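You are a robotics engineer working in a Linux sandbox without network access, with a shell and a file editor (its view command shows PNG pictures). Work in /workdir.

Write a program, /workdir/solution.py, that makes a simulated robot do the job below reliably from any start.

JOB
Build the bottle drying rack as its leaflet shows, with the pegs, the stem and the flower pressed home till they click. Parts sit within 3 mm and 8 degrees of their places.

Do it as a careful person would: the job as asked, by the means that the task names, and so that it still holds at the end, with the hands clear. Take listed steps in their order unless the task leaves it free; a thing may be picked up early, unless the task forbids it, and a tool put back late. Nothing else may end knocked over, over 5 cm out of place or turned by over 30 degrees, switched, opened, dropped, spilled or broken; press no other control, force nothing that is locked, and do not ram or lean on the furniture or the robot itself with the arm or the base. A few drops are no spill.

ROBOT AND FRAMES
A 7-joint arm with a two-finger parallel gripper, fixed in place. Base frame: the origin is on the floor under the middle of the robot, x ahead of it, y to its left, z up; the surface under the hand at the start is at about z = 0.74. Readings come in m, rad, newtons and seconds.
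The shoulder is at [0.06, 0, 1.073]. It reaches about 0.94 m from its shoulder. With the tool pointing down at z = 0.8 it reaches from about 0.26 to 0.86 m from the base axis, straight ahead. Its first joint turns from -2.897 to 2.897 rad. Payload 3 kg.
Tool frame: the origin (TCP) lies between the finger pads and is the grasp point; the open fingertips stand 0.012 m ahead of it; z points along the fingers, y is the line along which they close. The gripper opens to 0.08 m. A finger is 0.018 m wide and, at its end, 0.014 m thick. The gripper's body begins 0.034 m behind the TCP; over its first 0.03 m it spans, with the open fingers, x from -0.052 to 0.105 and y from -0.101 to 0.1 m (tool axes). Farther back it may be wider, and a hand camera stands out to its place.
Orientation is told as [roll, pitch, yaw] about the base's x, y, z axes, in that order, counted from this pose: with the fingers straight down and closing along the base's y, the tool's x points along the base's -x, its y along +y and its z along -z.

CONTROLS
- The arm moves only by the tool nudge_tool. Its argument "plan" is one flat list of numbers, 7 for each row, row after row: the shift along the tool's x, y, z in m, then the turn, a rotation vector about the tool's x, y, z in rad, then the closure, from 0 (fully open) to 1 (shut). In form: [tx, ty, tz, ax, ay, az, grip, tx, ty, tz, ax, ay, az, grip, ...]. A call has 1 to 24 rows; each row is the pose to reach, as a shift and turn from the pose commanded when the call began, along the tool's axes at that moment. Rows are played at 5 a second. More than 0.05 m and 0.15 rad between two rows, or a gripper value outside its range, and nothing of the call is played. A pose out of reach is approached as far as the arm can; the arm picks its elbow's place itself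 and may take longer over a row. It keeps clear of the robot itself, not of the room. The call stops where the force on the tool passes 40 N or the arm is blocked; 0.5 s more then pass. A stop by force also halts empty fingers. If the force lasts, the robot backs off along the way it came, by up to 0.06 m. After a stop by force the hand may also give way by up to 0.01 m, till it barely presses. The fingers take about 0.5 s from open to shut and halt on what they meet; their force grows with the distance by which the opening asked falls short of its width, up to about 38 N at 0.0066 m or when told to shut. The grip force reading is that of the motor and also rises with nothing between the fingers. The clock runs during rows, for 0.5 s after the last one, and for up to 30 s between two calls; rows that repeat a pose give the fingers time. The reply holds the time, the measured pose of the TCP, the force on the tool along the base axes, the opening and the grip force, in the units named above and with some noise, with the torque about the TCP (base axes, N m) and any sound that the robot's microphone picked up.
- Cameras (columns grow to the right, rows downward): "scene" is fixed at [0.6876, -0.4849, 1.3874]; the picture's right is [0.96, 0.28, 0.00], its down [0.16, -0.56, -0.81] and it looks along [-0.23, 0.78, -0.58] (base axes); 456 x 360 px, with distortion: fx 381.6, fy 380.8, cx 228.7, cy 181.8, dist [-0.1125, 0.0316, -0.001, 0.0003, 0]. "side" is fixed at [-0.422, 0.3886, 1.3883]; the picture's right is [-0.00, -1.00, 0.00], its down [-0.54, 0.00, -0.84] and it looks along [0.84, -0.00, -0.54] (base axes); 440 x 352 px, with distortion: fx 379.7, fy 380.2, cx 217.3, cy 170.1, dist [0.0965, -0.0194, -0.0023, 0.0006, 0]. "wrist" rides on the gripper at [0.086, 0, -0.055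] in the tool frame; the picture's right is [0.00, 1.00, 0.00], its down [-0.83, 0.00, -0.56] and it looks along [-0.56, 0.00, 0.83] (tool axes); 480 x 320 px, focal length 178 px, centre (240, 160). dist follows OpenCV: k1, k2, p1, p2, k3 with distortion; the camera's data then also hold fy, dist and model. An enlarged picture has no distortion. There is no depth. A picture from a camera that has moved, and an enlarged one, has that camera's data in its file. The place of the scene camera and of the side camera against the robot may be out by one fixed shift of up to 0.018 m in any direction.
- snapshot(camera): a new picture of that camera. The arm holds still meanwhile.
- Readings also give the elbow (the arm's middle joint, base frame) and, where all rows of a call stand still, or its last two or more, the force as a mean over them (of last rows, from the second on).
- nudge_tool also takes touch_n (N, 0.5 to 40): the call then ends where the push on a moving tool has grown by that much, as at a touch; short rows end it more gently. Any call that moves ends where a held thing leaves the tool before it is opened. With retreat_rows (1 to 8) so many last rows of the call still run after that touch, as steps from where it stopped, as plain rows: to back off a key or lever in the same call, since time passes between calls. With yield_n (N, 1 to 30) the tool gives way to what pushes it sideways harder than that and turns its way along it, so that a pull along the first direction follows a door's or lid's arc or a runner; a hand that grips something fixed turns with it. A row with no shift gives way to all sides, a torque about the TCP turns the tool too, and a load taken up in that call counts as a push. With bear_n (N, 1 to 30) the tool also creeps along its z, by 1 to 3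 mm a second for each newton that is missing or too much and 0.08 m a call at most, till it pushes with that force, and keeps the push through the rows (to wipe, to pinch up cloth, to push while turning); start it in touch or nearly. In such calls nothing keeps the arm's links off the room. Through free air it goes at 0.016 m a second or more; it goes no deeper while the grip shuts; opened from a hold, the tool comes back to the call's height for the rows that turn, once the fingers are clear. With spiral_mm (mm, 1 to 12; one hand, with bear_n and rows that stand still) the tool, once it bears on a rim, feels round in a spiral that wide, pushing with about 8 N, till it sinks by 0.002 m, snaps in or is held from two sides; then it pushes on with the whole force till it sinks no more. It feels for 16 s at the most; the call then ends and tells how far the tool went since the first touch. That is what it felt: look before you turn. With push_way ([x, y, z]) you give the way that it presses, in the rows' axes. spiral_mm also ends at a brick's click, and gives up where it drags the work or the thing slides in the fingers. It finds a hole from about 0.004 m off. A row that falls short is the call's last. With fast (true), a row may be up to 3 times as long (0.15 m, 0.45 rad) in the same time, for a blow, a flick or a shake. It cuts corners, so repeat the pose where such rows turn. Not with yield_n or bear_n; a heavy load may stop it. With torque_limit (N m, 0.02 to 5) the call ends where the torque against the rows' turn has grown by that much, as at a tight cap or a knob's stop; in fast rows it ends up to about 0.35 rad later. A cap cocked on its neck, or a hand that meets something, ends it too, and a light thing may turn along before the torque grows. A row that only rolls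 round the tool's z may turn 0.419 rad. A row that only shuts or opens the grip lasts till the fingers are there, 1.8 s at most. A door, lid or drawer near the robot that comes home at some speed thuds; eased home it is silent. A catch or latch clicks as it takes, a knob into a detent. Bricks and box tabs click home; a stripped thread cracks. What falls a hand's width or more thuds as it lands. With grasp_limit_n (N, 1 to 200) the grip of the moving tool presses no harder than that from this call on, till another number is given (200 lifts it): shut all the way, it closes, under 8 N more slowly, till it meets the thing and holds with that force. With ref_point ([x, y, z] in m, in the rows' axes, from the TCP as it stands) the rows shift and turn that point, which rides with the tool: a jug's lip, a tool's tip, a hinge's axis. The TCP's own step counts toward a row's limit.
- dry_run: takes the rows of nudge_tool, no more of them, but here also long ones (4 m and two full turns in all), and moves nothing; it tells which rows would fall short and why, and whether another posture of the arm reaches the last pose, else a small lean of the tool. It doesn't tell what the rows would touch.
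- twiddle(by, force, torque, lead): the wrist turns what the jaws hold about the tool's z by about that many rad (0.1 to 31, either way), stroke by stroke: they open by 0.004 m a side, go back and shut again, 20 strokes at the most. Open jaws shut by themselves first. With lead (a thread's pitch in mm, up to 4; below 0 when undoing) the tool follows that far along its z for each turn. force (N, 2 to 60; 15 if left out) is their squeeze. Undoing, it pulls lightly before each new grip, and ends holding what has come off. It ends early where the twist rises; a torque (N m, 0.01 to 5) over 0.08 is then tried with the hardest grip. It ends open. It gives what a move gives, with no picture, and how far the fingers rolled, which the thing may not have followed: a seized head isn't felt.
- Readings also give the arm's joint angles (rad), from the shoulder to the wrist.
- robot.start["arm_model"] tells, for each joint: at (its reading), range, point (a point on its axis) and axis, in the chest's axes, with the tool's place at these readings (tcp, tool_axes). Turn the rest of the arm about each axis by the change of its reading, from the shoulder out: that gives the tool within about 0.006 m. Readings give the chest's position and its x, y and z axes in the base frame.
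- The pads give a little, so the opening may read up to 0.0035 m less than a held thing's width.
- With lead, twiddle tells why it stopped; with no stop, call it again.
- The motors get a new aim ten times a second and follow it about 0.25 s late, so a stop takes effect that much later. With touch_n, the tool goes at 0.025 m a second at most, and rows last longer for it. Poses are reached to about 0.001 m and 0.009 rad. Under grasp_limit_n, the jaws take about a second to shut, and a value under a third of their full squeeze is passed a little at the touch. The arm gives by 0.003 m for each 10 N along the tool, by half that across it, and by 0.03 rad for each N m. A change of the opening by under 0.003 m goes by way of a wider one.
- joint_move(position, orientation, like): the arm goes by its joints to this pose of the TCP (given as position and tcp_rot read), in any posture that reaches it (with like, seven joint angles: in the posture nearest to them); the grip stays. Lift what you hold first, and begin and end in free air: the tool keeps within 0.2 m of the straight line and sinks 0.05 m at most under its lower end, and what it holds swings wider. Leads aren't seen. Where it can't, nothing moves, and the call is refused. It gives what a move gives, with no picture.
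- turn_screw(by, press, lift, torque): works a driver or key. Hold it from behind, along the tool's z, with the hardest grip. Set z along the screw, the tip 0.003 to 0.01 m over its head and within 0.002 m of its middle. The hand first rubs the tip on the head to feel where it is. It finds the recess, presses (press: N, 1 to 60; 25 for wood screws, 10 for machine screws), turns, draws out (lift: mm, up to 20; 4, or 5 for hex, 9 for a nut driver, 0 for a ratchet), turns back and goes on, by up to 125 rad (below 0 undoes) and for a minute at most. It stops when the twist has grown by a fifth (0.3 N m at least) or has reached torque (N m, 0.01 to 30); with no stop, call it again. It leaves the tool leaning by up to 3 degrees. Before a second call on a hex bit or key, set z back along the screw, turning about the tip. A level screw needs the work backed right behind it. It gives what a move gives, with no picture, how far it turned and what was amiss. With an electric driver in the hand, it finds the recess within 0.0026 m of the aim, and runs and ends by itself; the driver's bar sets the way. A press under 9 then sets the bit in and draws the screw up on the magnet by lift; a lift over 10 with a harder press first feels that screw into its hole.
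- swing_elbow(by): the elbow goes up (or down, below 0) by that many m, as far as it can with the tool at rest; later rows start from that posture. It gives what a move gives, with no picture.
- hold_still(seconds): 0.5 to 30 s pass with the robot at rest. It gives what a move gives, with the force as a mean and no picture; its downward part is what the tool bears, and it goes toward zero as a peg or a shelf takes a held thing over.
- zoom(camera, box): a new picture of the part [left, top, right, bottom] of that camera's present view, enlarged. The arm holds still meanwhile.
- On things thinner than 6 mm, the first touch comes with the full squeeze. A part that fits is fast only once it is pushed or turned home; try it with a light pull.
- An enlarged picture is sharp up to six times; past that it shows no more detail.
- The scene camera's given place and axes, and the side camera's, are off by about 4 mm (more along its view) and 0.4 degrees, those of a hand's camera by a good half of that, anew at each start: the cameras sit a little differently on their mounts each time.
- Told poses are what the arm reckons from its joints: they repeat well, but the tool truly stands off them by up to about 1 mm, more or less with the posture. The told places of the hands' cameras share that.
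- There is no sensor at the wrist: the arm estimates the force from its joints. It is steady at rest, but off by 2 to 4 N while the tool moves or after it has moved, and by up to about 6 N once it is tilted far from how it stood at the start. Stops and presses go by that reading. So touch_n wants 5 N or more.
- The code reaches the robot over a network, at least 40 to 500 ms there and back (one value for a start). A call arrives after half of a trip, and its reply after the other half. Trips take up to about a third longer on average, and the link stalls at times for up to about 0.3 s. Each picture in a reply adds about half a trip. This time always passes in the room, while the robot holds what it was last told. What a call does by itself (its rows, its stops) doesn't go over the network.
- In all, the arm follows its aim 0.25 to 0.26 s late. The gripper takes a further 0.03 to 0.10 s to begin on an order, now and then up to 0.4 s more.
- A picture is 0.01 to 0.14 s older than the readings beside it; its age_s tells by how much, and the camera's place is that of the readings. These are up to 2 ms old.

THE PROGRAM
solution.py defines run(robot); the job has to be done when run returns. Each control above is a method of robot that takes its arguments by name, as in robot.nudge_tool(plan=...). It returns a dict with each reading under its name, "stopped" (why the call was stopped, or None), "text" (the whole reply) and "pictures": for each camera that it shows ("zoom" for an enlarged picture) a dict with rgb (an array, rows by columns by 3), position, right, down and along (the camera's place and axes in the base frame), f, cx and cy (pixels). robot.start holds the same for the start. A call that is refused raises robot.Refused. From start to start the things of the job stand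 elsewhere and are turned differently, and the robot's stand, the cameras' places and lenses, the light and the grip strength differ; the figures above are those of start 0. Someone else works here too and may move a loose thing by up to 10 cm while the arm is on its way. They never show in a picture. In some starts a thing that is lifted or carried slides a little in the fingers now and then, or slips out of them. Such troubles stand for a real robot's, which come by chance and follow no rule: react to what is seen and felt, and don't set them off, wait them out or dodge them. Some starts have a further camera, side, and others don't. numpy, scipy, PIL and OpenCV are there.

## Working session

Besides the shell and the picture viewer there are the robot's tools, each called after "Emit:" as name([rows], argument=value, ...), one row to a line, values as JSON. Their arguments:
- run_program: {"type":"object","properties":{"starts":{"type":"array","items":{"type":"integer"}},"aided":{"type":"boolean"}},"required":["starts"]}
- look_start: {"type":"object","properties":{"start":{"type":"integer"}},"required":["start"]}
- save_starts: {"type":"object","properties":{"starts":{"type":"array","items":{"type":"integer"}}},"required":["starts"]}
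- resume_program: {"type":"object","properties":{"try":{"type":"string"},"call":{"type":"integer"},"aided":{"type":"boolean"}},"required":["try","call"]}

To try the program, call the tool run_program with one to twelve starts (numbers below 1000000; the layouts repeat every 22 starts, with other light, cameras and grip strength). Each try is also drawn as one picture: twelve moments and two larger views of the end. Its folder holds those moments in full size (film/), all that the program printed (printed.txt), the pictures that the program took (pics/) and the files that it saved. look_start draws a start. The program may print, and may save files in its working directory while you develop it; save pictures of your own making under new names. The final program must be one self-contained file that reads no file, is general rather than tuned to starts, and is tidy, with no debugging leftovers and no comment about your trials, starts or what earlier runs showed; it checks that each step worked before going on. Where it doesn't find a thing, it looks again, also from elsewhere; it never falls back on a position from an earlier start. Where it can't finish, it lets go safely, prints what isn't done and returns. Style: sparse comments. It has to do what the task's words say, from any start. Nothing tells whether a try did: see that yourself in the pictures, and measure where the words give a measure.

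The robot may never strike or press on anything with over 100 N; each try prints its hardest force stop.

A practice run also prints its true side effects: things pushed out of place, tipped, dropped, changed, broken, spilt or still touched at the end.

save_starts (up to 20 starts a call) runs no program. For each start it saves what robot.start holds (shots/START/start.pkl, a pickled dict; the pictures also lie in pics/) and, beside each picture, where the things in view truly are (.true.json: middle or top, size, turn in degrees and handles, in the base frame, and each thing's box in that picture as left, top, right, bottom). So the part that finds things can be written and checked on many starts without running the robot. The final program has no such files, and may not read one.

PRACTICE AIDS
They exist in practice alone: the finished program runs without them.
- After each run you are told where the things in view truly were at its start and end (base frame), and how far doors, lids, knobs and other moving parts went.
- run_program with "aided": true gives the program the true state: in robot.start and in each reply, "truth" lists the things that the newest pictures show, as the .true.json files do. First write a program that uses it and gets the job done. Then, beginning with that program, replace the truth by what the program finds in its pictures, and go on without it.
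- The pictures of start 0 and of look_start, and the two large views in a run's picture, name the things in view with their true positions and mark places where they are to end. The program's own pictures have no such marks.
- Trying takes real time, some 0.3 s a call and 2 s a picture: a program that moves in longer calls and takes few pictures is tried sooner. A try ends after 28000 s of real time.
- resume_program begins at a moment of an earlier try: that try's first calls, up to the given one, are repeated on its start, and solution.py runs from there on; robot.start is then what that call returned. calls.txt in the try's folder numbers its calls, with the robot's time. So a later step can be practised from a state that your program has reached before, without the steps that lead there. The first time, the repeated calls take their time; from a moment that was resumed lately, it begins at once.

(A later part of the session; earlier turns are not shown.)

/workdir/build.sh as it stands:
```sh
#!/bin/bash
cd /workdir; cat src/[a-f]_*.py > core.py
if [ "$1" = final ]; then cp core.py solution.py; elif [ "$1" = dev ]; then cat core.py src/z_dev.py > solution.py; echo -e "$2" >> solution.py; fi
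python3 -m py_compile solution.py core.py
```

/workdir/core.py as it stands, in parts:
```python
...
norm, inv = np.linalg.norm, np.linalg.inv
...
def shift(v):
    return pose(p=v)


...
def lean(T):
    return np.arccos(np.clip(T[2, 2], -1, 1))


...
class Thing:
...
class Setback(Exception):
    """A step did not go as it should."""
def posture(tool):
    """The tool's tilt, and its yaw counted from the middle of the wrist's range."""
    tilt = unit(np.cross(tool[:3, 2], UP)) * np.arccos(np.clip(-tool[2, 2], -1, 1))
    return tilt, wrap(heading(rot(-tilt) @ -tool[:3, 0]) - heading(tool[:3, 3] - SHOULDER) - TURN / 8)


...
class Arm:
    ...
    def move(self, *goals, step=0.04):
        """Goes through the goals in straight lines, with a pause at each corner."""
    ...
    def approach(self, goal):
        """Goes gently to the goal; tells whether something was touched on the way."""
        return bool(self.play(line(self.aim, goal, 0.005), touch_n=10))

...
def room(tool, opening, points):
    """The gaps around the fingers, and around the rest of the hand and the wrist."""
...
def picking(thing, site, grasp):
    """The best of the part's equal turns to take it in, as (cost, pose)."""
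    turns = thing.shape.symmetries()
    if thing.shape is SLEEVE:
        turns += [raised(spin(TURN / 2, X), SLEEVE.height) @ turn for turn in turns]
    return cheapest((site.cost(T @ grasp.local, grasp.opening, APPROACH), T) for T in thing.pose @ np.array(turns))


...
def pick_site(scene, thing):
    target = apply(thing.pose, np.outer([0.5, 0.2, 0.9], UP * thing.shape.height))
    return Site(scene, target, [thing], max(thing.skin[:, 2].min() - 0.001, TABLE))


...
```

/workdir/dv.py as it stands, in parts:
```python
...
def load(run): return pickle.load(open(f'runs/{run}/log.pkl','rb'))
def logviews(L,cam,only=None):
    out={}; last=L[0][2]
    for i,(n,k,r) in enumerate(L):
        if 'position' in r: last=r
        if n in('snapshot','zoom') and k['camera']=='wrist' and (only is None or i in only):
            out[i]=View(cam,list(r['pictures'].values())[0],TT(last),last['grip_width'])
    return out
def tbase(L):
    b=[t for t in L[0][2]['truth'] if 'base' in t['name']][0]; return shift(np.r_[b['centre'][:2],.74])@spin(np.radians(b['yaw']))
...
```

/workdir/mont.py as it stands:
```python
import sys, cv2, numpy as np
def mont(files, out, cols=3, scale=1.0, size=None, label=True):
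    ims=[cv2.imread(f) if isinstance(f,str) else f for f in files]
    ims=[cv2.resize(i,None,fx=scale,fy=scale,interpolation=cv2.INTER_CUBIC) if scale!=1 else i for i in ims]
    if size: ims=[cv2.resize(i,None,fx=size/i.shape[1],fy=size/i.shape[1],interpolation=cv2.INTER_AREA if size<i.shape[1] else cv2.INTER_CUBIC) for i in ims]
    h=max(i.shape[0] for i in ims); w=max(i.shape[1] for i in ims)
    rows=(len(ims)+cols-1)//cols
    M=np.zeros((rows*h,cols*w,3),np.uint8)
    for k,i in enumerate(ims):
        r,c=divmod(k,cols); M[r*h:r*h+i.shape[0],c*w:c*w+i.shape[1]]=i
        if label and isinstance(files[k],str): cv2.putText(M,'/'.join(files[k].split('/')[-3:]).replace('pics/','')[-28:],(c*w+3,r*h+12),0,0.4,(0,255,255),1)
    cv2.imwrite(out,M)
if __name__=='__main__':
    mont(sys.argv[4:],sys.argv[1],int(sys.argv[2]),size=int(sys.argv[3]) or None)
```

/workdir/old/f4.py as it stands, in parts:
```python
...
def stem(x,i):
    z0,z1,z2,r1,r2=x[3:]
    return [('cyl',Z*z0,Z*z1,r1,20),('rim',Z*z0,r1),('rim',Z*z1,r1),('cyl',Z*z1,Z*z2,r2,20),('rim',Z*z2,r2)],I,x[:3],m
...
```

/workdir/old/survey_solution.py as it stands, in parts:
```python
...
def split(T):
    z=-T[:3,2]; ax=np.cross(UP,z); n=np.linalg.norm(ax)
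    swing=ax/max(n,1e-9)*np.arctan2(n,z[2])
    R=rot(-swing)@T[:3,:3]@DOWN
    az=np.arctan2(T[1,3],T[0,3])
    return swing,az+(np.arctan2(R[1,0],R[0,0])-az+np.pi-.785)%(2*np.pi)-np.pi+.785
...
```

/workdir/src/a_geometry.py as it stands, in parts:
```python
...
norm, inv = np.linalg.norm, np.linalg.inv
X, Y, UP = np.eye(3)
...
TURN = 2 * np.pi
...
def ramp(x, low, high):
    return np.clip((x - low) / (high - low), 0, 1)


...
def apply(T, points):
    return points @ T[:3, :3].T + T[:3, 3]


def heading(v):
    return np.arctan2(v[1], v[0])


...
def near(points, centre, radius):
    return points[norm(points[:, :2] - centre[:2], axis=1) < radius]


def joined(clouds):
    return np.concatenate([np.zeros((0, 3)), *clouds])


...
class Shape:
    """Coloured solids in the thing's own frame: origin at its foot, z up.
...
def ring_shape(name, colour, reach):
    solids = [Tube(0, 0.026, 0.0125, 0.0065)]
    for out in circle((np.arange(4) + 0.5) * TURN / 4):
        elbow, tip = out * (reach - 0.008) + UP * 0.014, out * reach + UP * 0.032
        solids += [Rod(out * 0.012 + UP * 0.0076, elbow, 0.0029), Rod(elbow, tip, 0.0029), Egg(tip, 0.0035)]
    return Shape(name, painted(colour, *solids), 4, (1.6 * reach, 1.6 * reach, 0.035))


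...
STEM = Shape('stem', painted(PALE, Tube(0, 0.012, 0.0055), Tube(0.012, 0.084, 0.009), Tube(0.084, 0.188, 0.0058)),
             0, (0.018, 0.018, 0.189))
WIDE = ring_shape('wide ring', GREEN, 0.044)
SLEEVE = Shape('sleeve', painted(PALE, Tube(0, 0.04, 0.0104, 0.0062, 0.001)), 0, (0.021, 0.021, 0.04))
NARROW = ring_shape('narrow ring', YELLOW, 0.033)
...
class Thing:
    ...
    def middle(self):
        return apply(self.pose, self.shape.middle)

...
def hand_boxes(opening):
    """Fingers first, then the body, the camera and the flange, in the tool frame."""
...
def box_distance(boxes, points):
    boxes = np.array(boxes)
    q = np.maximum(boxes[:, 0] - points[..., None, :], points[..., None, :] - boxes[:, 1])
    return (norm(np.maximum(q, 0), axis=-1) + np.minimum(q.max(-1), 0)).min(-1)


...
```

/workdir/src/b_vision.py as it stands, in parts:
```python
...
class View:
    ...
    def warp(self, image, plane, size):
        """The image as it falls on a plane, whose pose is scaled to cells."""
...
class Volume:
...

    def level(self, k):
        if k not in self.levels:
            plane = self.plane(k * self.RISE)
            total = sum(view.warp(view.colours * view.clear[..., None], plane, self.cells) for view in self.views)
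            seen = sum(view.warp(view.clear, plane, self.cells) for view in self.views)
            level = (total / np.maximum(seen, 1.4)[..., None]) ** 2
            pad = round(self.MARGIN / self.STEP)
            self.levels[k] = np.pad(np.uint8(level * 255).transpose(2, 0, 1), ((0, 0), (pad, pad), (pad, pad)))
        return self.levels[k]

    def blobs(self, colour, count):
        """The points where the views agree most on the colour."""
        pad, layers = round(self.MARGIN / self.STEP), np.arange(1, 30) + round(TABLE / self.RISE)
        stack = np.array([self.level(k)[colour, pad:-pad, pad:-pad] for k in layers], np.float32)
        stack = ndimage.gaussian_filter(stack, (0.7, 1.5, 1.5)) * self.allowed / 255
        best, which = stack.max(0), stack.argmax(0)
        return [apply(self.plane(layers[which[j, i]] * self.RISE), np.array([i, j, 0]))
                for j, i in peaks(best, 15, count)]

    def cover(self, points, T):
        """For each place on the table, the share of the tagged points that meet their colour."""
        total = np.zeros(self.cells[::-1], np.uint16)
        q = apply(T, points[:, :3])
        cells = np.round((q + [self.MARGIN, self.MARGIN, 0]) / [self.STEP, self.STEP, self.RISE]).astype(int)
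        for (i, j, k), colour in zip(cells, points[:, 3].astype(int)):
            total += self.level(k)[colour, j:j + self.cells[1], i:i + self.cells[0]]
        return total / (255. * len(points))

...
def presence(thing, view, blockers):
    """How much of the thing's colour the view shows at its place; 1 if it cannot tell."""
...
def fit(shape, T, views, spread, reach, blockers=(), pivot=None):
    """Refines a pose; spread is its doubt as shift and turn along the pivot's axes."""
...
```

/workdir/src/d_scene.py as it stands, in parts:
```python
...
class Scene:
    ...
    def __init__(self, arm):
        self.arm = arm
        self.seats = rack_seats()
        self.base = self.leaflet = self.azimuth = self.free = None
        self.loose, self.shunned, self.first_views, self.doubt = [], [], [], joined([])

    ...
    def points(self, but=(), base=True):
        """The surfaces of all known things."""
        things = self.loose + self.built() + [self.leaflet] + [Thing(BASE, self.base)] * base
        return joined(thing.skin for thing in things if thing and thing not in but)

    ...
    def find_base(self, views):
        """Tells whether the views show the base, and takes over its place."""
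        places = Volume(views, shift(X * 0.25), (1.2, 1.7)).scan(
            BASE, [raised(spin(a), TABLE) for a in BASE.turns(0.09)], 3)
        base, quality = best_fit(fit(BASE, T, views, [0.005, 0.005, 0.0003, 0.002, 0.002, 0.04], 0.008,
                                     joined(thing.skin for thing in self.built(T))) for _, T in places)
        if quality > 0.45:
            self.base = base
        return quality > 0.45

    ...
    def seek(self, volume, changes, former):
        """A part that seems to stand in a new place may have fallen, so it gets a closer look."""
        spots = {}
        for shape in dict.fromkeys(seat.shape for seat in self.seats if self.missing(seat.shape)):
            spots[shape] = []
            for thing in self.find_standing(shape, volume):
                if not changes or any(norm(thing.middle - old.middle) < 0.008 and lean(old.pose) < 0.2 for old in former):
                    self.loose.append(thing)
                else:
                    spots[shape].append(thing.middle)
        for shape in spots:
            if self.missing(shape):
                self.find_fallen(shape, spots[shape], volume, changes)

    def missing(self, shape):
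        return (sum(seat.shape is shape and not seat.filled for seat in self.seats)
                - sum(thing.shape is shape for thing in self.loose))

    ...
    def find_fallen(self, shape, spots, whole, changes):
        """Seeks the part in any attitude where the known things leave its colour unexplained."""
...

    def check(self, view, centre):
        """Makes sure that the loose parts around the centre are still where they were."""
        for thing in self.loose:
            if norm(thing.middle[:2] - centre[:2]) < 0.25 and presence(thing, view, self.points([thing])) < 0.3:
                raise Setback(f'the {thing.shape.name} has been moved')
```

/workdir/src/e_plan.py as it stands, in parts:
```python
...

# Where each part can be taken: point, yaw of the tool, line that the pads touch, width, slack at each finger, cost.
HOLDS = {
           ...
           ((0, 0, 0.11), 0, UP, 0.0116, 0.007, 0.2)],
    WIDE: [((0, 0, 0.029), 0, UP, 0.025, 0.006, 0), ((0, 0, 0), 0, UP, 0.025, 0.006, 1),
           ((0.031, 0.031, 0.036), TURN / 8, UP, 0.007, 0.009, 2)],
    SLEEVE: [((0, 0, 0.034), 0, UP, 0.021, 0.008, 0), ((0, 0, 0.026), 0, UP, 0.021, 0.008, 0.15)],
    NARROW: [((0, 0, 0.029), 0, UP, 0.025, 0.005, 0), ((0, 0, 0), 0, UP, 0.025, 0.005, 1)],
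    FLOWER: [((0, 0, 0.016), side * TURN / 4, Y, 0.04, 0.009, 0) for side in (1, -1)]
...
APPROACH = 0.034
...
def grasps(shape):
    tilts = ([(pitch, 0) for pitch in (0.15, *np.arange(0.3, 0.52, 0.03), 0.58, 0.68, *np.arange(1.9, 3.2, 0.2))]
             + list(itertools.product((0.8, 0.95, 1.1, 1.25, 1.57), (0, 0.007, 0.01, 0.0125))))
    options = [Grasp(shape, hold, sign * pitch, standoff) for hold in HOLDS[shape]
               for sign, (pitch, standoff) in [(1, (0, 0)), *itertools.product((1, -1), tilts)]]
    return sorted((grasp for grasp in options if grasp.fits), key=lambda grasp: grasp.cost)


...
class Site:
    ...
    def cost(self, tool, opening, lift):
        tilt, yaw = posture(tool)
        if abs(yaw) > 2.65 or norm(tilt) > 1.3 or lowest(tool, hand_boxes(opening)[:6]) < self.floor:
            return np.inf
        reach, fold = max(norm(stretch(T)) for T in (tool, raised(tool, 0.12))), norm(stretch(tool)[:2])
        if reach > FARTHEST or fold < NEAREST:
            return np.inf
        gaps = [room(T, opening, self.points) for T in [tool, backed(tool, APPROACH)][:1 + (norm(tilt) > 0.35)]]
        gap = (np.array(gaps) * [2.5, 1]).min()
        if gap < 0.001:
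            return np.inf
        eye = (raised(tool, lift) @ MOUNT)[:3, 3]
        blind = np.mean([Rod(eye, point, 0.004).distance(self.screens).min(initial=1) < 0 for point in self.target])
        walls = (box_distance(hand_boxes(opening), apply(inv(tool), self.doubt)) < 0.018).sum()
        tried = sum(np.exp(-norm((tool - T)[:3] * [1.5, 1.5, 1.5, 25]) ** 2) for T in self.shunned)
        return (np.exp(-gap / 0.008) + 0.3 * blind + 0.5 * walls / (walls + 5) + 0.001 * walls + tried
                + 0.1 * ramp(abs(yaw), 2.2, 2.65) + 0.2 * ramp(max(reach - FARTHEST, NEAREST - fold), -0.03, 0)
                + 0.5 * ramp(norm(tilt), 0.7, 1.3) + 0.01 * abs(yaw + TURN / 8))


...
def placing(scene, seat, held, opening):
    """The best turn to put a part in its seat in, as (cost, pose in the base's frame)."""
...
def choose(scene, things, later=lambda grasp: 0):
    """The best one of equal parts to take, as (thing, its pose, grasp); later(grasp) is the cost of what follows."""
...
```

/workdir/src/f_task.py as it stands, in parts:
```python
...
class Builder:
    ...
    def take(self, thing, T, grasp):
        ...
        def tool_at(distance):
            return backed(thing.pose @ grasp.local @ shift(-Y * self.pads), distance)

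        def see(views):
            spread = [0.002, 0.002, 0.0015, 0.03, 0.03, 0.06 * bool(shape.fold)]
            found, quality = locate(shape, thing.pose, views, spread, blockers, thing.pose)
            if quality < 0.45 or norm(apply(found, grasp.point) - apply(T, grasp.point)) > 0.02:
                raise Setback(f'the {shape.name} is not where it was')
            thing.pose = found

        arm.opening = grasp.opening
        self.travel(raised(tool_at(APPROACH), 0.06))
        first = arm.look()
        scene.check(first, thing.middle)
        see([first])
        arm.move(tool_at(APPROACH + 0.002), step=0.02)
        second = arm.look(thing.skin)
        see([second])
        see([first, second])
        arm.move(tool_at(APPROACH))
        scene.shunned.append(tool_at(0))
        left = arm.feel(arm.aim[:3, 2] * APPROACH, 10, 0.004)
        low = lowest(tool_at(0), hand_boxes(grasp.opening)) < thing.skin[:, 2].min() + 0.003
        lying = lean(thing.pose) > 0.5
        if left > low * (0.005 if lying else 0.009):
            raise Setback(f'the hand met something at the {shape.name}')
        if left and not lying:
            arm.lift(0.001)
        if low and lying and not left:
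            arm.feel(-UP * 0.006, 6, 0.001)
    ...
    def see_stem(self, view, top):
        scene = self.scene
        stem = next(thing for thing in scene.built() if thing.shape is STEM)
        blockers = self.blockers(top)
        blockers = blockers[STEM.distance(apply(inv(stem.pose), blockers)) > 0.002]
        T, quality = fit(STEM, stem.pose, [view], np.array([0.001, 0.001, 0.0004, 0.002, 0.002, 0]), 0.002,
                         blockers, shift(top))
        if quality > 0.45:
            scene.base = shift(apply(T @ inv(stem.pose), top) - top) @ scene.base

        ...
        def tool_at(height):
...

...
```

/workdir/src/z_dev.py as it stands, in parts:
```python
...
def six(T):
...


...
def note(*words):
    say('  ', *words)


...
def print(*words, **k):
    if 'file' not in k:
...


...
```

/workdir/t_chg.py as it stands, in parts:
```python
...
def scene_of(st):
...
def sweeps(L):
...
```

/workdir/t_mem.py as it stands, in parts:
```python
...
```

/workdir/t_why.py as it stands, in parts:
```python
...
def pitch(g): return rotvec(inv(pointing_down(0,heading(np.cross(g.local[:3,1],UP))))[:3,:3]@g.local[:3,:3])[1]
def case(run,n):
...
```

```bash
cd /workdir && cat t_end.py; ls runs/026_start38; python3 t_end.py 026_start38; python3 - <<'E'
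from t_chg import *
for run in ['026_start38','026_start36','026_start39']:
    L=load(run); S=pickle.load(open(f'runs/{run}/states.pkl','rb')); B=tbase(L)
    for n in sorted(S)[::4]:
        tr=[t for j in range(n,0,-1) for t in L[j][2].get('truth',[]) if 'base' in t['name']][:1]
        print(run,n,six(inv(B)@S[n][1]['base']), tr and (np.round(tr[0]['centre'],4),tr[0]['yaw']))
E
```

```text
import sys,glob; sys.path.insert(0,'/workdir')
from dv import *
# end state against the seats, from the last truths
for d in sorted(sum([glob.glob(f'runs/{a}*') for a in sys.argv[1:]],[])):
    L=pickle.load(open(d+'/log.pkl','rb')); 
    tr=[r['truth'] for n,k,r in L if r.get('truth')]
    if not tr: continue
    b=[t for T in tr for t in T if 'base' in t['name']][-1]; B=shift(np.r_[b['centre'][:2],.74])@spin(np.radians(b['yaw']))
    H=sorted((round(apply(inv(B),np.array(t['centre']))[0],3),t['tilt']) for t in tr[-1] if 'hoop' in t['name'])[::-1]
    R=[round((t['yaw']-b['yaw']+45)%90-45) for t in tr[-1] if 'ring' in t['name']]
    sn=sum('snap' in str(r.get('heard')) for n,k,r in L)
    print(d[5:],'hoop tilts',[h[1] for h in H],'rings',R,'snaps',sn)
calls.txt
detail.txt
film
film.png
fits
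log.pkl
pics
printed.txt
solution.py
states.pkl
026_start38 hoop tilts [1, 1, 0, 1, 1] rings [0, 0] snaps 8
026_start38 39 [  3.2   2.1   0.   -0.7  -1.  -10.1] (array([0.432, 0.411, 0.756]), -48.0)
026_start38 79 [  3.    2.5  -0.5  -3.5  -0.1 -10.1] (array([0.432, 0.411, 0.756]), -48.0)
026_start38 119 [  2.6   2.6  -0.6  -3.1  -1.2 -10. ] (array([0.432, 0.411, 0.756]), -48.0)
026_start38 158 [  2.8   2.7  -0.4  -2.9  -1.  -11.5] (array([0.432, 0.411, 0.756]), -48.0)
026_start38 194 [ 2.8  2.6 -0.6 -2.9 -1.2 -9.7] (array([0.432, 0.411, 0.756]), -48.0)
026_start38 231 [ 3.1  2.4 -0.4 -1.9 -0.6 -9.9] (array([0.432, 0.411, 0.756]), -49.0)
026_start38 265 [  3.3   2.   -0.6  -2.   -0.6 -12.5] (array([0.432, 0.411, 0.756]), -49.0)
026_start38 300 [  3.1   2.5  -0.   -1.9  -1.8 -15.8] (array([0.432, 0.411, 0.756]), -49.0)
026_start38 336 [  3.2   2.4   0.4  -1.9  -2.5 -15.3] (array([0.432, 0.411, 0.756]), -49.0)
026_start36 46 [  3.7   0.8   0.    0.8  -0.3 -10. ] (array([0.465, 0.311, 0.756]), 125.0)
026_start36 87 [ 3.3  0.8 -0.2  0.5 -0.3 -7.7] (array([0.465, 0.311, 0.756]), 125.0)
026_start36 128 [ 3.3  0.6 -0.6  0.3  0.7 -6.2] (array([0.465, 0.311, 0.756]), 125.0)
026_start36 169 [ 3.3  1.  -0.7  0.7  0.3 -9.6] (array([0.465, 0.311, 0.756]), 125.0)
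026_start36 207 [  3.8   0.7  -0.4   0.6   0.6 -11.7] (array([0.465, 0.311, 0.756]), 125.0)
026_start36 244 [  3.9   1.3  -0.1   1.1   0.8 -11.1] (array([0.465, 0.311, 0.756]), 125.0)
026_start36 279 [  3.2   1.   -0.3   1.    0.7 -11.5] (array([0.465, 0.311, 0.756]), 125.0)
026_start36 320 [ 3.4  1.   0.2  0.3  0.1 -8.5] (array([0.465, 0.311, 0.756]), 125.0)
026_start36 357 [  3.2   0.8   0.6   0.    0.2 -11.7] (array([0.465, 0.311, 0.756]), 125.0)
026_start39 46 [ 2.4  1.8  0.  -0.6 -0.2 -3.5] (array([0.494, 0.354, 0.756]), -45.0)
026_start39 87 [ 2.1  1.7 -0.3 -1.6  0.2 -3.6] (array([0.494, 0.354, 0.756]), -45.0)
026_start39 127 [ 2.1  2.1 -0.3 -0.3 -0.5 -2.8] (array([0.494, 0.354, 0.756]), -45.0)
026_start39 168 [ 2.7  2.  -0.3  1.1 -1.2 -6. ] (array([0.494, 0.354, 0.756]), -45.0)
026_start39 206 [ 2.6  2.1 -0.4  0.4 -0.2 -2.6] (array([0.494, 0.354, 0.756]), -45.0)
026_start39 244 [ 2.7  1.9 -0.   0.8 -0.  -3.3] (array([0.494, 0.354, 0.756]), -45.0)
026_start39 278 [ 2.5  2.1 -0.3  0.5 -0.4 -4.5] (array([0.494, 0.354, 0.756]), -45.0)
026_start39 314 [ 2.7  2.5  0.2  0.2 -1.4 -4.1] (array([0.494, 0.354, 0.756]), -45.0)
026_start39 350 [ 2.8  2.1  0.6  0.3 -1.9 -4.1] (array([0.494, 0.354, 0.756]), -45.0)
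```

```bash
cd /workdir && grep -n "force\|blocked" runs/027_start{42,54}/detail.txt | grep -v touch | cut -c1-220 | head; grep -n "ring at" runs/027_start{42,54}/detail.txt | cut -c1-220
```

```text
runs/027_start42/detail.txt:777:#320      t=690.2 nudge_tool stopped in row 3: the force on the tool passed its limit at 40 N (the readings are from af | heard None [0.5112, 0.3581, 0.8126] [0.6, 1.0, -0.8] 0.0348
runs/027_start42/detail.txt:778:#320 narrow ring: stopped in row 3: the force on the tool passed its limit at 40 N (the readings are from after the stop); the commanded pose is now the measured one
runs/027_start42/detail.txt:1100:#414      t=935.0 nudge_tool stopped in row 3: the force on the tool passed its limit at 40 N (the readings are from af | heard None [0.5078, 0.3632, 0.8155] [-0.5, 1.5, -0.4] 0.0348
runs/027_start42/detail.txt:1101:#414 narrow ring: stopped in row 3: the force on the tool passed its limit at 40 N (the readings are from after the stop); the commanded pose is now the measured one
runs/027_start54/detail.txt:102:#104      t=245.3 nudge_tool stopped in row 3: the force on the tool passed its limit at 40 N (the readings are from af | heard None [0.4136, 0.5011, 0.8105] [-0.3, 1.7, 1.0] 0.0365
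runs/027_start54/detail.txt:103:#104 wide ring: stopped in row 3: the force on the tool passed its limit at 40 N (the readings are from after the stop); the commanded pose is now the measured one
runs/027_start42/detail.txt:429:#143 wide ring at [0.4873 0.1513 0.7436] lean 1 wrist -0.63 tilt 0.30 stretch 0.437 room [0.0452 0.0232] grasp [0.    0.    0.029] 0.08 later 0.00 0.5s
runs/027_start42/detail.txt:540:#195 wide ring at [0.5155 0.0708 0.7429] lean 0 wrist -0.64 tilt 0.30 stretch 0.444 room [0.0459 0.0292] grasp [0.    0.    0.029] 0.08 later 0.00 0.1s
runs/027_start42/detail.txt:775:#316 narrow ring at [0.5074 0.3623 0.741 ] lean 0 wrist 0.83 tilt 0.16 stretch 0.499 room [0.0935 0.0378] grasp [0.    0.    0.029] 0.03 later 0.00 0.3s
runs/027_start42/detail.txt:830:#349 narrow ring at [0.5077 0.3621 0.7409] lean 0 wrist 0.83 tilt 0.14 stretch 0.498 room [0.0938 0.0381] grasp [0.    0.    0.029] 0.03 later 0.00 0.4s
runs/027_start42/detail.txt:1098:#410 narrow ring at [0.5073 0.3621 0.7409] lean 0 wrist -0.73 tilt 0.00 stretch 0.497 room [0.1286 0.0298] grasp [0.    0.    0.029] 0.00 later 0.00 0.2s
runs/027_start42/detail.txt:1300:#460 narrow ring at [0.5074 0.3624 0.7409] lean 0 wrist -0.74 tilt 0.01 stretch 0.496 room [0.1288 0.0292] grasp [0.    0.    0.029] 0.00 later 0.00 0.3s
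runs/027_start42/detail.txt:1570:#521 narrow ring at [0.5074 0.3624 0.7407] lean 1 wrist -2.31 tilt 0.16 stretch 0.499 room [0.0928 0.0374] grasp [0.    0.    0.029] 0.03 later 0.00 0.3s
runs/027_start54/detail.txt:100:#99 wide ring at [0.4127 0.5019 0.7393] lean 1 wrist -0.90 tilt 0.01 stretch 0.532 room [0.0586 0.0161] grasp [0.    0.    0.029] 0.00 later 0.00 0.3s
runs/027_start54/detail.txt:106:#126 wide ring at [0.4128 0.5012 0.74  ] lean 0 wrist -0.89 tilt 0.00 stretch 0.533 room [0.059  0.0174] grasp [0.    0.    0.029] 0.00 later 0.00 0.3s
runs/027_start54/detail.txt:168:#168 wide ring at [0.4204 0.07   0.7422] lean 11 wrist -2.61 tilt 0.19 stretch 0.307 room [0.0115 0.0159] grasp [0.    0.    0.029] 0.00 later 0.00 0.3s
runs/027_start54/detail.txt:360:#334 narrow ring at [0.7201 0.2648 0.7401] lean 0 wrist -1.98 tilt 0.01 stretch 0.630 room [0.0485 0.0264] grasp [0.    0.    0.029] 0.00 later 0.00 0.1s
runs/027_start54/detail.txt:425:#378 narrow ring at [0.5638 0.1333 0.7502] lean 60 wrist 0.11 tilt 0.69 stretch 0.562 room [0.0803 0.0221] grasp [0.    0.    0.029] 0.11 later 0.02 0.1s
```

```bash
cd /workdir && python3 t_map.py 027_start42:320 027_start54:104 027_start42:414 && python3 mont.py v/b.png 2 700 runs/027_start42/pics/000_scene.png runs/027_start54/pics/000_scene.png; ls runs/027_start42/pics | head -3
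```

```text
000_scene.json
000_scene.png
000_side.json
```

View /workdir/v/a.png

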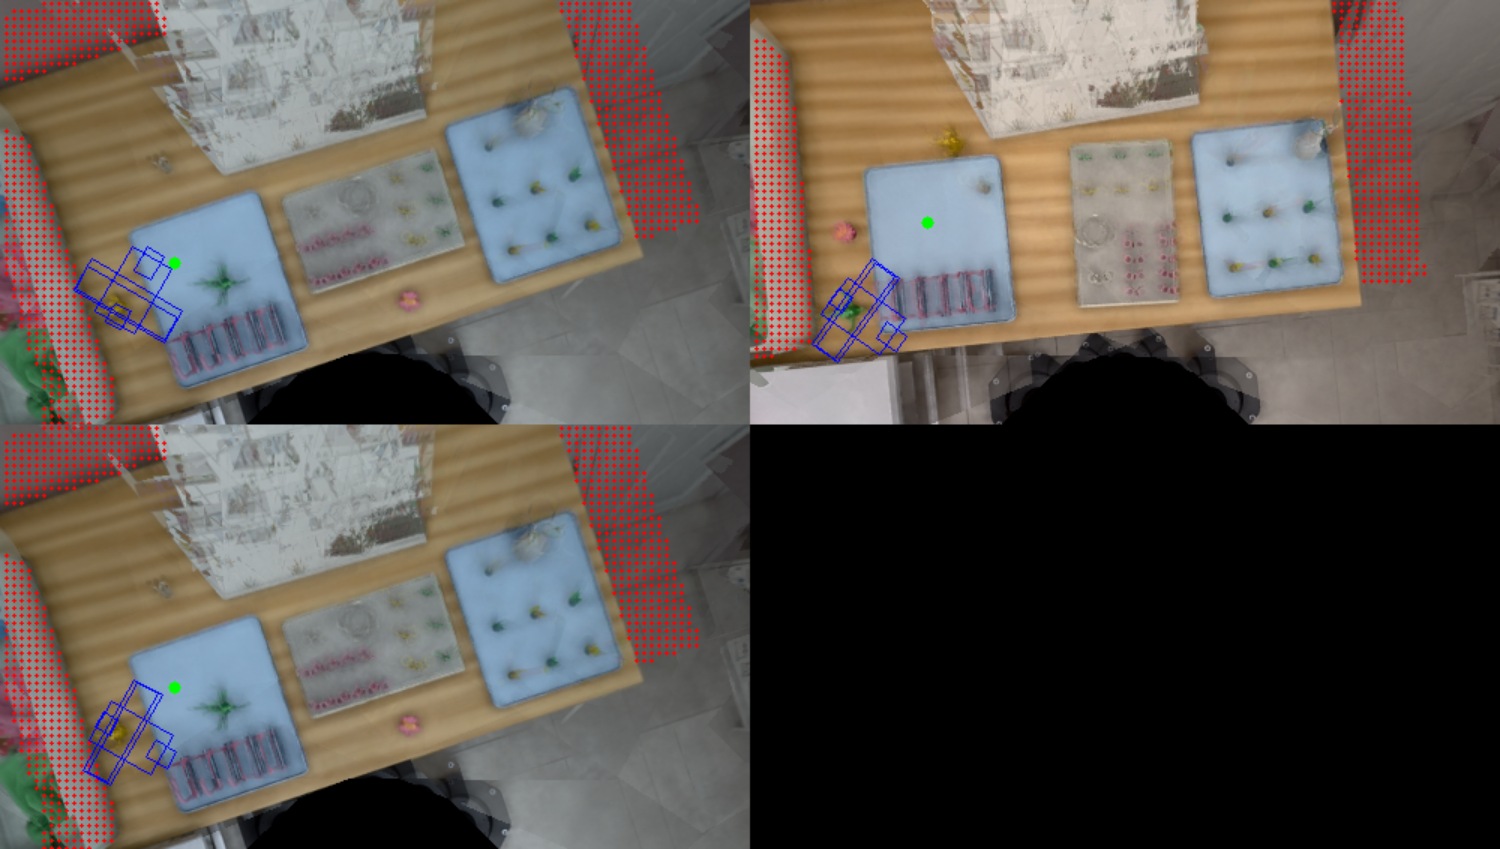

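```bash
cd /workdir && cat > ed.py <<'E'
def sub(path, old, new):
    s=open('/workdir/src/'+path).read()
    assert s.count(old)==1,(s.count(old),old)
    open('/workdir/src/'+path,'w').write(s.replace(old,new))
E
cp -r src old/src_027; python3 - <<'E'
from ed import sub
sub('b_vision.py','''    def level(self, k):
        if k not in self.levels:
            plane = self.plane(k * self.RISE)
            total = sum(view.warp(view.colours * view.clear[..., None], plane, self.cells) for view in self.views)
            seen = sum(view.warp(view.clear, plane, self.cells) for view in self.views)
            level = (total / np.maximum(seen, 1.4)[..., None]) ** 2
            pad = round(self.MARGIN / self.STEP)
            self.levels[k] = np.pad(np.uint8(level * 255).transpose(2, 0, 1), ((0, 0), (pad, pad), (pad, pad)))
        return self.levels[k]
''','''    def level(self, k, colour):
        if (k, colour) not in self.levels:
            images = (cv2.merge([view.colours[..., colour] * view.clear, view.clear]) for view in self.views)
            total, seen = cv2.split(sum(view.warp(image, self.plane(k * self.RISE), self.cells)
                                        for view, image in zip(self.views, images)))
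            level = (total / np.maximum(seen, 1.4)) ** 2
            self.levels[k, colour] = np.pad(np.uint8(level * 255), round(self.MARGIN / self.STEP))
        return self.levels[k, colour]
''')
sub('b_vision.py','self.level(k)[colour, pad:-pad, pad:-pad]','self.level(k, colour)[pad:-pad, pad:-pad]')
sub('b_vision.py','self.level(k)[colour, j:j','self.level(k, colour)[j:j')
sub('e_plan.py','''        walls = (box_distance(hand_boxes(opening), apply(inv(tool), self.doubt)) < 0.018).sum()
''','''        walls = box_distance(hand_boxes(opening), apply(inv(tool), self.doubt))
''')
sub('e_plan.py','''0.3 * blind + 0.5 * walls / (walls + 5) + 0.001 * walls + tried
''','''0.3 * blind + tried
                + 0.7 * ramp(walls.min(initial=1), 0.045, 0.005) + 0.002 * (walls < 0.018).sum()
''')
sub('e_plan.py','''# Where each part can be taken''','''def hub_holds(slack):
    return [((0, 0, 0.029), yaw, UP, 0.025, slack, 0.2 * abs(yaw)) for yaw in np.arange(-2, 4) * TURN / 24]


# Where each part can be taken''')
sub('e_plan.py','''WIDE: [((0, 0, 0.029), 0, UP, 0.025, 0.006, 0), ((0, 0, 0), 0, UP, 0.025, 0.006, 1),
           ((0.031, 0.031, 0.036), TURN / 8, UP, 0.007, 0.009, 2)],''','''WIDE: hub_holds(0.006) + [((0, 0, 0), 0, UP, 0.025, 0.006, 1), ((0.031, 0.031, 0.036), TURN / 8, UP, 0.007, 0.009, 2)],''')
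sub('e_plan.py','''NARROW: [((0, 0, 0.029), 0, UP, 0.025, 0.005, 0), ((0, 0, 0), 0, UP, 0.025, 0.005, 1)],''','''NARROW: hub_holds(0.005) + [((0, 0, 0), 0, UP, 0.025, 0.005, 1)],''')
sub('a_geometry.py','''WIDE = ring_shape(''','''STEM_TOP = Shape('stem', STEM.solids[2:], 0, (0.018, 0.018, 0.189))
WIDE = ring_shape(''')
sub('f_task.py','''fit(STEM, stem.pose, [view]''','''fit(STEM_TOP, stem.pose, [view]''')
sub('f_task.py','''        scene.check(first, thing.middle)
        see([first])
        arm.move(tool_at(APPROACH + 0.002), step=0.02)
''','''        scene.check(first, thing)
        see([first])
        scene.shunned.append(tool_at(0))
        if arm.approach(tool_at(APPROACH + 0.002)):
            raise Setback(f'the hand met something on its way to the {shape.name}')
''')
sub('f_task.py','''        arm.move(tool_at(APPROACH))
        scene.shunned.append(tool_at(0))
''','''        arm.move(tool_at(APPROACH))
''')
sub('d_scene.py','''    def check(self, view, centre):
        """Makes sure that the loose parts around the centre are still where they were."""
        for thing in self.loose:
            if norm(thing.middle[:2] - centre[:2]) < 0.25 and presence(thing, view, self.points([thing])) < 0.3:
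                raise Setback(f'the {thing.shape.name} has been moved')''','''    def check(self, view, target):
        """Makes sure that the loose parts around the target are still where they were."""
        for thing in self.loose:
            close = thing is not target and norm((thing.middle - target.middle)[:2]) < 0.25
            if close and not len(near(self.queried, thing.middle, 0.01)) and presence(thing, view, self.points([thing])) < 0.3:
                self.queried = np.r_[self.queried, [thing.middle]]
                raise Setback(f'the {thing.shape.name} has been moved')''')
sub('d_scene.py','''        self.loose, self.shunned, self.first_views, self.doubt = [], [], [], joined([])''','''        self.loose, self.shunned, self.first_views = [], [], []
        self.doubt = self.queried = joined([])''')
E
./build.sh; python3 t_mem.py 2>&1 | tail -22; python3 - <<'E'
from t_why import *
for s in (WIDE,NARROW):
    print(s.name,sorted({(round(heading(-g.local[:3,0]),2),round(g.cost,2)) for g in grasps(s) if abs(g.local[2,2]+1)<1e-3}),len(grasps(s)))
for a in ('027_start42:316','027_start54:99'):
    run,n=a.split(':'); sc=case(run,int(n)); shape=NARROW if '42' in run else WIDE
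    seat=[s for s in sc.seats if s.shape is shape][0]; t0=time.time()
    th,T,g=choose(sc,[t for t in sc.loose if t.shape is shape],lambda g:placing(sc,seat,inv(g.local),g.loosened)[0]); tool=T@g.local
    print(a,posture(tool),box_distance(hand_boxes(g.opening),apply(inv(tool),sc.doubt)).min(),g.cost,time.time()-t0)
E
```

```text
import 115 MB peak 108 now
log 153 MB peak 154 now
views 360 MB peak 361 now
find_base 7.3s 385 MB peak 385 now
map_table 0.2s 406 MB peak 406 now
find_standing 3.3s 412 MB peak 412 now
find_standing 0.3s 413 MB peak 413 now
find_standing 1.9s 421 MB peak 421 now
find_standing 2.2s 431 MB peak 431 now
find_standing 1.2s 438 MB peak 438 now
find_standing 1.9s 438 MB peak 438 now
find_standing 0.4s 438 MB peak 438 now
find_standing 2.0s 438 MB peak 438 now
find_standing 3.2s 438 MB peak 438 now
examine 20.5s 573 MB peak 542 now
examined hoop [0.2645 0.1996 0.764 ] 0.86 (array([0.2849, 0.2297, 0.7599]), 100)
find_fallen 25.5s 573 MB peak 505 now
end 573 MB peak 505 now
wide ring [(np.float64(-0.26), np.float64(0.05)), (np.float64(-0.0), np.float64(0.0)), (np.float64(-0.0), 1.0), (np.float64(0.26), np.float64(0.05)), (np.float64(0.79), 2.0)] 164
narrow ring [(np.float64(-0.0), np.float64(0.0))] 45
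027_start42:316 (array([ 0.008 ,  0.0025, -0.    ]), np.float64(0.8322781131778498)) -0.010743705770488984 0.0 0.3920915126800537
027_start54:99 (array([ 0.1483, -0.0642,  0.    ]), np.float64(-0.6373156649914269)) 0.04087681809661495 0.08085987755982989 1.1063868999481201
```

```bash
cd /workdir && python3 - <<'E'
from ed import sub
sub('e_plan.py','''def hub_holds(slack):
    return [((0, 0, 0.029), yaw, UP, 0.025, slack, 0.2 * abs(yaw)) for yaw in np.arange(-2, 4) * TURN / 24]


''','')
sub('e_plan.py','''WIDE: hub_holds(0.006) + [((0, 0, 0), 0, UP, 0.025, 0.006, 1), ((0.031, 0.031, 0.036), TURN / 8, UP, 0.007, 0.009, 2)],''',
'''WIDE: [((0, 0, 0.029), 0, UP, 0.025, 0.006, 0), ((0, 0, 0), 0, UP, 0.025, 0.006, 1),
           ((0.031, 0.031, 0.036), TURN / 8, UP, 0.007, 0.009, 2)]
    + [((0, 0, 0.032), yaw, UP, 0.025, 0.0045, 0.15) for yaw in np.arange(1, 4) * TURN / 16],''')
sub('e_plan.py','''NARROW: hub_holds(0.005) + [((0, 0, 0), 0, UP, 0.025, 0.005, 1)],''','''NARROW: [((0, 0, 0.029), 0, UP, 0.025, 0.005, 0), ((0, 0, 0), 0, UP, 0.025, 0.005, 1),
             ((0, 0, 0.035), TURN / 8, UP, 0.073, 0.0035, 0.3)]
    + [((0, 0, 0.032), yaw, UP, 0.025, 0.0045, 0.15) for yaw in (-0.24, 0.24)],''')
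E
./build.sh;  python3 - <<'E'
from t_why import *
for s in (WIDE,NARROW):
    print(s.name,sorted({(float(round(heading(-g.local[:3,0]),2)),round(float(g.cost),2)) for g in grasps(s) if abs(g.local[2,2]+1)<1e-3}),len(grasps(s)))
for a in ('027_start42:316','027_start54:99'):
    run,n=a.split(':'); sc=case(run,int(n)); shape=NARROW if '42' in run else WIDE
    seat=[s for s in sc.seats if s.shape is shape][0]; t0=time.time()
    th,T,g=choose(sc,[t for t in sc.loose if t.shape is shape],lambda g:placing(sc,seat,inv(g.local),g.loosened)[0]); tool=T@g.local
    print(a,posture(tool),box_distance(hand_boxes(g.opening),apply(inv(tool),sc.doubt)).min(),g.cost,g.width,time.time()-t0)
E
```

```text
wide ring [(-0.0, 0.0), (-0.0, 1.0), (0.39, 0.15), (0.79, 0.15), (0.79, 2.0), (1.18, 0.15)] 213
narrow ring [(-0.24, 0.15), (-0.0, 0.0), (0.24, 0.15), (0.79, 0.3)] 119
027_start42:316 (array([ 0.3973, -0.0203,  0.    ]), np.float64(0.04638308152176762)) 0.03932006247258176 0.4302599999999999 0.073 0.555905818939209
027_start54:99 (array([ 0.0142,  0.003 , -0.    ]), np.float64(0.6723614040469421)) -0.0046796054636742 0.0 0.025 0.826378345489502
```

```bash
cd /workdir && python3 - <<'E'
from t_why import *
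sc=case('027_start54',99); th=[t for t in sc.loose if t.shape is WIDE][0]; site=pick_site(sc,th); seat=sc.seats[13]
R=[]
for g in grasps(WIDE):
    c,T=picking(th,site,g)
    if c<np.inf:
        tool=T@g.local
        R.append((c+g.cost,g.cost,heading(-g.local[:3,0]),pitch(g),posture(tool)[1],box_distance(hand_boxes(g.opening),apply(inv(tool),sc.doubt)).min(),*room(tool,g.opening,site.points),placing(sc,seat,inv(g.local),g.loosened)[0]))
print(np.array(sorted(R)[:14]).round(3))
E
```

```text
[[ 0.82   0.    -0.     0.     0.672 -0.005  0.053  0.023  0.001]
 [ 0.82   0.028 -0.     0.15  -0.898 -0.001  0.06   0.023  0.001]
 [ 0.877  0.178  0.393  0.15  -0.505  0.017  0.074  0.012  0.003]
 [ 0.879  0.084 -0.     0.3   -0.897 -0.008  0.062  0.029  0.001]
 [ 0.895  0.098 -0.     0.33  -0.896 -0.011  0.063  0.031  0.001]
 [ 0.916  0.114 -0.     0.36  -0.896 -0.013  0.063  0.032  0.001]
 [ 0.917  0.028 -0.    -0.15  -2.47  -0.013  0.056  0.03   0.001]
 [ 0.933  0.13  -0.     0.39  -0.896 -0.013  0.064  0.033  0.001]
 [ 0.945  0.178  0.785  0.15  -0.113  0.02   0.08   0.009  0.007]
 [ 0.965  0.148 -0.     0.42  -0.896 -0.013  0.064  0.034  0.001]
 [ 0.991  0.166 -0.     0.45  -0.896 -0.013  0.064  0.036  0.001]
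 [ 0.995  0.084 -0.    -0.3   -2.471 -0.013  0.058  0.033  0.015]
 [ 0.995  0.234  0.393  0.3   -0.505  0.002  0.073  0.028  0.003]
 [ 1.009  0.248  0.393  0.33  -0.504 -0.001  0.073  0.03   0.003]]
```

```bash
cd /workdir && python3 - <<'E'
from ed import sub
sub('e_plan.py','''0.7 * ramp(walls.min(initial=1), 0.045, 0.005) + 0.002 * (walls < 0.018).sum()''','''ramp(walls.min(initial=1), 0.05, -0.005) ** 2 + 0.003 * (walls < 0.01).sum()''')
sub('d_scene.py','''        for shape in spots:
            if self.missing(shape):
                self.find_fallen(''','''        for old in former:
            if self.missing(old.shape) and all(norm(old.middle - thing.middle) > 0.012 for thing in self.loose):
                T, quality = fit(old.shape, old.pose, volume.views, [0.001] * 3 + [0.02] * 3, 0.002, self.points())
                note('kept?', old.shape.name, round(quality, 2), six(inv(old.pose) @ T))
                if quality > 0.5:
                    self.loose.append(Thing(old.shape, T))
        for shape in spots:
            if self.missing(shape):
                self.find_fallen(''')
E
./build.sh; cat t_plan3.py; cat > t_keep.py <<'E'
from t_chg import *
for run in sys.argv[1:]:
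    L=load(run); S=pickle.load(open(f'runs/{run}/states.pkl','rb')); ks=sorted(S)
    for sw in sweeps(L)[1:]:
        before=[k for k in ks if k<sw[0]]; after=[k for k in ks if k>sw[-1]]
        if not before or not after: continue
        sc,cam=scene_of(S[before[-1]][1]); sc2,_=scene_of(S[after[0]][1]); V=list(logviews(L,cam,sw).values())
        for old in sc.loose:
            d=min([norm(old.middle-t.middle) for t in sc2.loose if t.shape is old.shape]+[1])
            if lean(old.pose)>.3 or d>.004:
                T,q=fit(old.shape,old.pose,V,[.001]*3+[.02]*3,.002,sc.points([old])); print(run,sw[0],old.shape.name,'lean %.0f moved %.3f q %.2f'%(np.degrees(lean(old.pose)),d,q),six(inv(old.pose)@T))
        for old in sc.loose[:3]:
            T,q=fit(old.shape,shift([.03,.02,0])@old.pose,V,[.001]*3+[.02]*3,.002,sc.points([old])); print('    absent',old.shape.name,'%.2f'%q,end='')
        print()
E
python3 t_keep.py 027_start{42,54,55,56,57,62} 2>&1 | cut -c1-150 | head -90
```

```text
from t_chg import *
for run in sys.argv[1:]:
    S=pickle.load(open(f'runs/{run}/states.pkl','rb')); sc,cam=scene_of(S[min(S)][1]); out=[]
    for seat in sc.seats:
        later=lambda g: placing(sc,seat,inv(g.local),g.loosened)[0]
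        c=choose(sc,[t for t in sc.loose if t.shape is seat.shape],later)
        if not c: out.append(seat.shape.name+' NONE'); seat.filled=True; continue
        th,T,g=c; tool=T@g.local; cost=pick_site(sc,th).cost(tool,g.opening,.034)
        if cost+g.cost>0.3 or later(g)>(.45 if seat.shape is HOOP else .25): out.append('%s r%.2f tilt%.2f room%s g%.2f c%.2f l%.2f'%(seat.shape.name,norm(T[:2,3]),norm(posture(tool)[0]),np.round(room(tool,g.opening,sc.points([th])),3),g.cost,cost,later(g)))
        sc.loose.remove(th); seat.filled=True
    up=[]
    for seat in sc.seats[:5]:
        seat.filled=False; g=grasps(HOOP)[0]; up.append(round(float(placing(sc,seat,inv(g.local),g.loosened)[0]),2)); seat.filled=True
    print(run,'standup',up,*out,sep=' | ')
    absent hoop 0.03    absent hoop 0.02    absent hoop 0.04
    absent hoop 0.04    absent hoop 0.01    absent hoop 0.03
    absent hoop 0.03    absent hoop 0.02    absent hoop 0.01
    absent hoop 0.04    absent hoop 0.02    absent hoop 0.04
    absent hoop 0.03    absent hoop 0.03    absent hoop 0.01
    absent hoop 0.03    absent hoop 0.03    absent hoop 0.02
    absent hoop 0.03    absent hoop 0.01    absent hoop 0.03
    absent hoop 0.03    absent hoop 0.01    absent hoop 0.02
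027_start42 585 flower lean 68 moved 0.000 q 0.53 [ -0.2   0.4  -0.3 -15.7  -1.2   1. ]
    absent hoop 0.04    absent hoop 0.01    absent hoop 0.03
027_start42 614 flower lean 68 moved 0.001 q 0.53 [ -0.2   0.3  -0.2 -14.3   0.2   0.1]
    absent hoop 0.03    absent hoop 0.01    absent hoop 0.02
    absent hoop 0.03    absent hoop 0.02    absent hoop 0.03
027_start54 112 wide ring lean 0 moved 1.000 q 0.68 [-1.2  0.1  1.6 -3.4  4.1 -0.4]
    absent hoop 0.02    absent hoop 0.03    absent hoop 0.03
    absent hoop 0.03    absent hoop 0.02    absent hoop 0.03
    absent hoop 0.03    absent hoop 0.02    absent hoop 0.03
    absent hoop 0.02    absent hoop 0.02    absent hoop 0.03
    absent hoop 0.02    absent hoop 0.03    absent hoop 0.03
    absent hoop 0.03    absent hoop 0.02    absent hoop 0.03
027_start54 354 sleeve lean 0 moved 1.000 q 0.03 [-0.  -0.  -0.   1.  -0.1  0. ]
    absent hoop 0.02    absent hoop 0.03    absent hoop 0.03
    absent hoop 0.03    absent hoop 0.02    absent hoop 0.03
    absent hoop 0.03    absent hoop 0.03    absent hoop 0.03
    absent hoop 0.03    absent hoop 0.04    absent hoop 0.04
027_start55 118 hoop lean 90 moved 0.001 q 0.75 [  0.6  -0.8   0.   -2.4 -31.5 -14.3]
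    absent hoop 0.03    absent hoop 0.02    absent pot 0.05
027_start55 207 hoop lean 90 moved 0.001 q 0.78 [  0.7  -0.4  -0.8   3.9 -27.1  -4.5]
027_start55 207 hoop lean 109 moved 0.002 q 0.75 [-2.   0.2 -0.4 -2.6 -5.5  5. ]
    absent hoop 0.02    absent short peg 0.02    absent short peg 0.05
027_start55 299 hoop lean 110 moved 0.024 q 0.78 [-1.1 -0.3  0.2 -1.9  6.3  0.4]
027_start55 299 hoop lean 88 moved 0.001 q 0.78 [  0.4  -0.3   0.2   7.1 -22.8  -1.6]
    absent hoop 0.02    absent short peg 0.02    absent short peg 0.02
027_start55 420 hoop lean 90 moved 0.000 q 0.78 [  0.4  -1.   -0.5  -1.2 -22.1   5.5]
027_start55 420 hoop lean 117 moved 0.025 q 0.33 [-0.5  0.4  0.6  0.3  9.1 -4.2]
    absent hoop 0.02    absent short peg 0.02    absent short peg 0.02
027_start55 505 hoop lean 89 moved 0.000 q 0.77 [  0.2  -1.1  -0.2   2.1 -24.6   2.5]
027_start55 505 hoop lean 109 moved 0.022 q 0.77 [ -1.3   0.6   0.4  -2.9  10.2 -14.8]
    absent hoop 0.02    absent short peg 0.02    absent tall peg 0.02
    absent hoop 0.04    absent hoop 0.02    absent hoop 0.03
027_start56 84 stem lean 90 moved 0.001 q 0.66 [-0.2  0.2  0.1 -0.8 -3.5  0. ]
    absent hoop 0.03    absent hoop 0.03    absent hoop 0.03
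027_start56 123 stem lean 90 moved 0.001 q 0.66 [-1.2 -0.   1.4  0.7  4.4  0. ]
    absent hoop 0.03    absent hoop 0.03    absent hoop 0.03
027_start56 151 stem lean 90 moved 0.001 q 0.66 [-1.   0.3  0.  -1.4 -3.8  0. ]
    absent hoop 0.03    absent hoop 0.02    absent hoop 0.03
027_start57 56 sleeve lean 1 moved 0.004 q 0.70 [ 1.8 -1.9  0.2 21.  12.3  0. ]
    absent hoop 0.05    absent hoop 0.04    absent hoop 0.05
027_start57 118 hoop lean 100 moved 0.001 q 0.84 [-1.3  0.4 -0.1 -5.6 -1.1 -4.1]
    absent hoop 0.05    absent hoop 0.06    absent pot 0.11
027_start57 196 hoop lean 100 moved 0.001 q 0.84 [-1.7  0.7  0.1 -5.8  1.6  0.3]
027_start57 196 hoop lean 96 moved 0.001 q 0.81 [ -0.1  -0.2  -0.    1.7 -12.   -1.5]
    absent hoop 0.05    absent short peg 0.02    absent short peg 0.02
027_start57 275 hoop lean 100 moved 0.000 q 0.84 [ -0.7   0.4   0.5 -10.5   0.5  -0.1]
027_start57 275 hoop lean 95 moved 0.000 q 0.82 [-0.7 -0.5 -0.1 -2.  -4.8 -5.2]
    absent hoop 0.06    absent short peg 0.02    absent short peg 0.05
027_start57 350 hoop lean 96 moved 0.001 q 0.82 [ -0.8  -0.5  -0.1  -0.6 -10.   -5. ]
027_start57 350 hoop lean 100 moved 0.001 q 0.84 [-1.2  0.4 -0.  -8.2  1.3 -1.4]
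027_start57 350 short peg lean 92 moved 0.000 q 0.61 [ -0.9   0.2  -0.9  -2.1 -13.7   0. ]
    absent hoop 0.05    absent short peg 0.02    absent tall peg 0.02
```

```bash
cd /workdir && python3 - <<'E'
from ed import sub
sub('d_scene.py',"if quality > 0.5:\n                    self.loose.append(Thing(old.shape, T))","if quality > 0.45:\n                    self.loose.append(Thing(old.shape, T))")
E
./build.sh dev "MAXSET=8; MAXT=1300"
```

```text
(no output)
```

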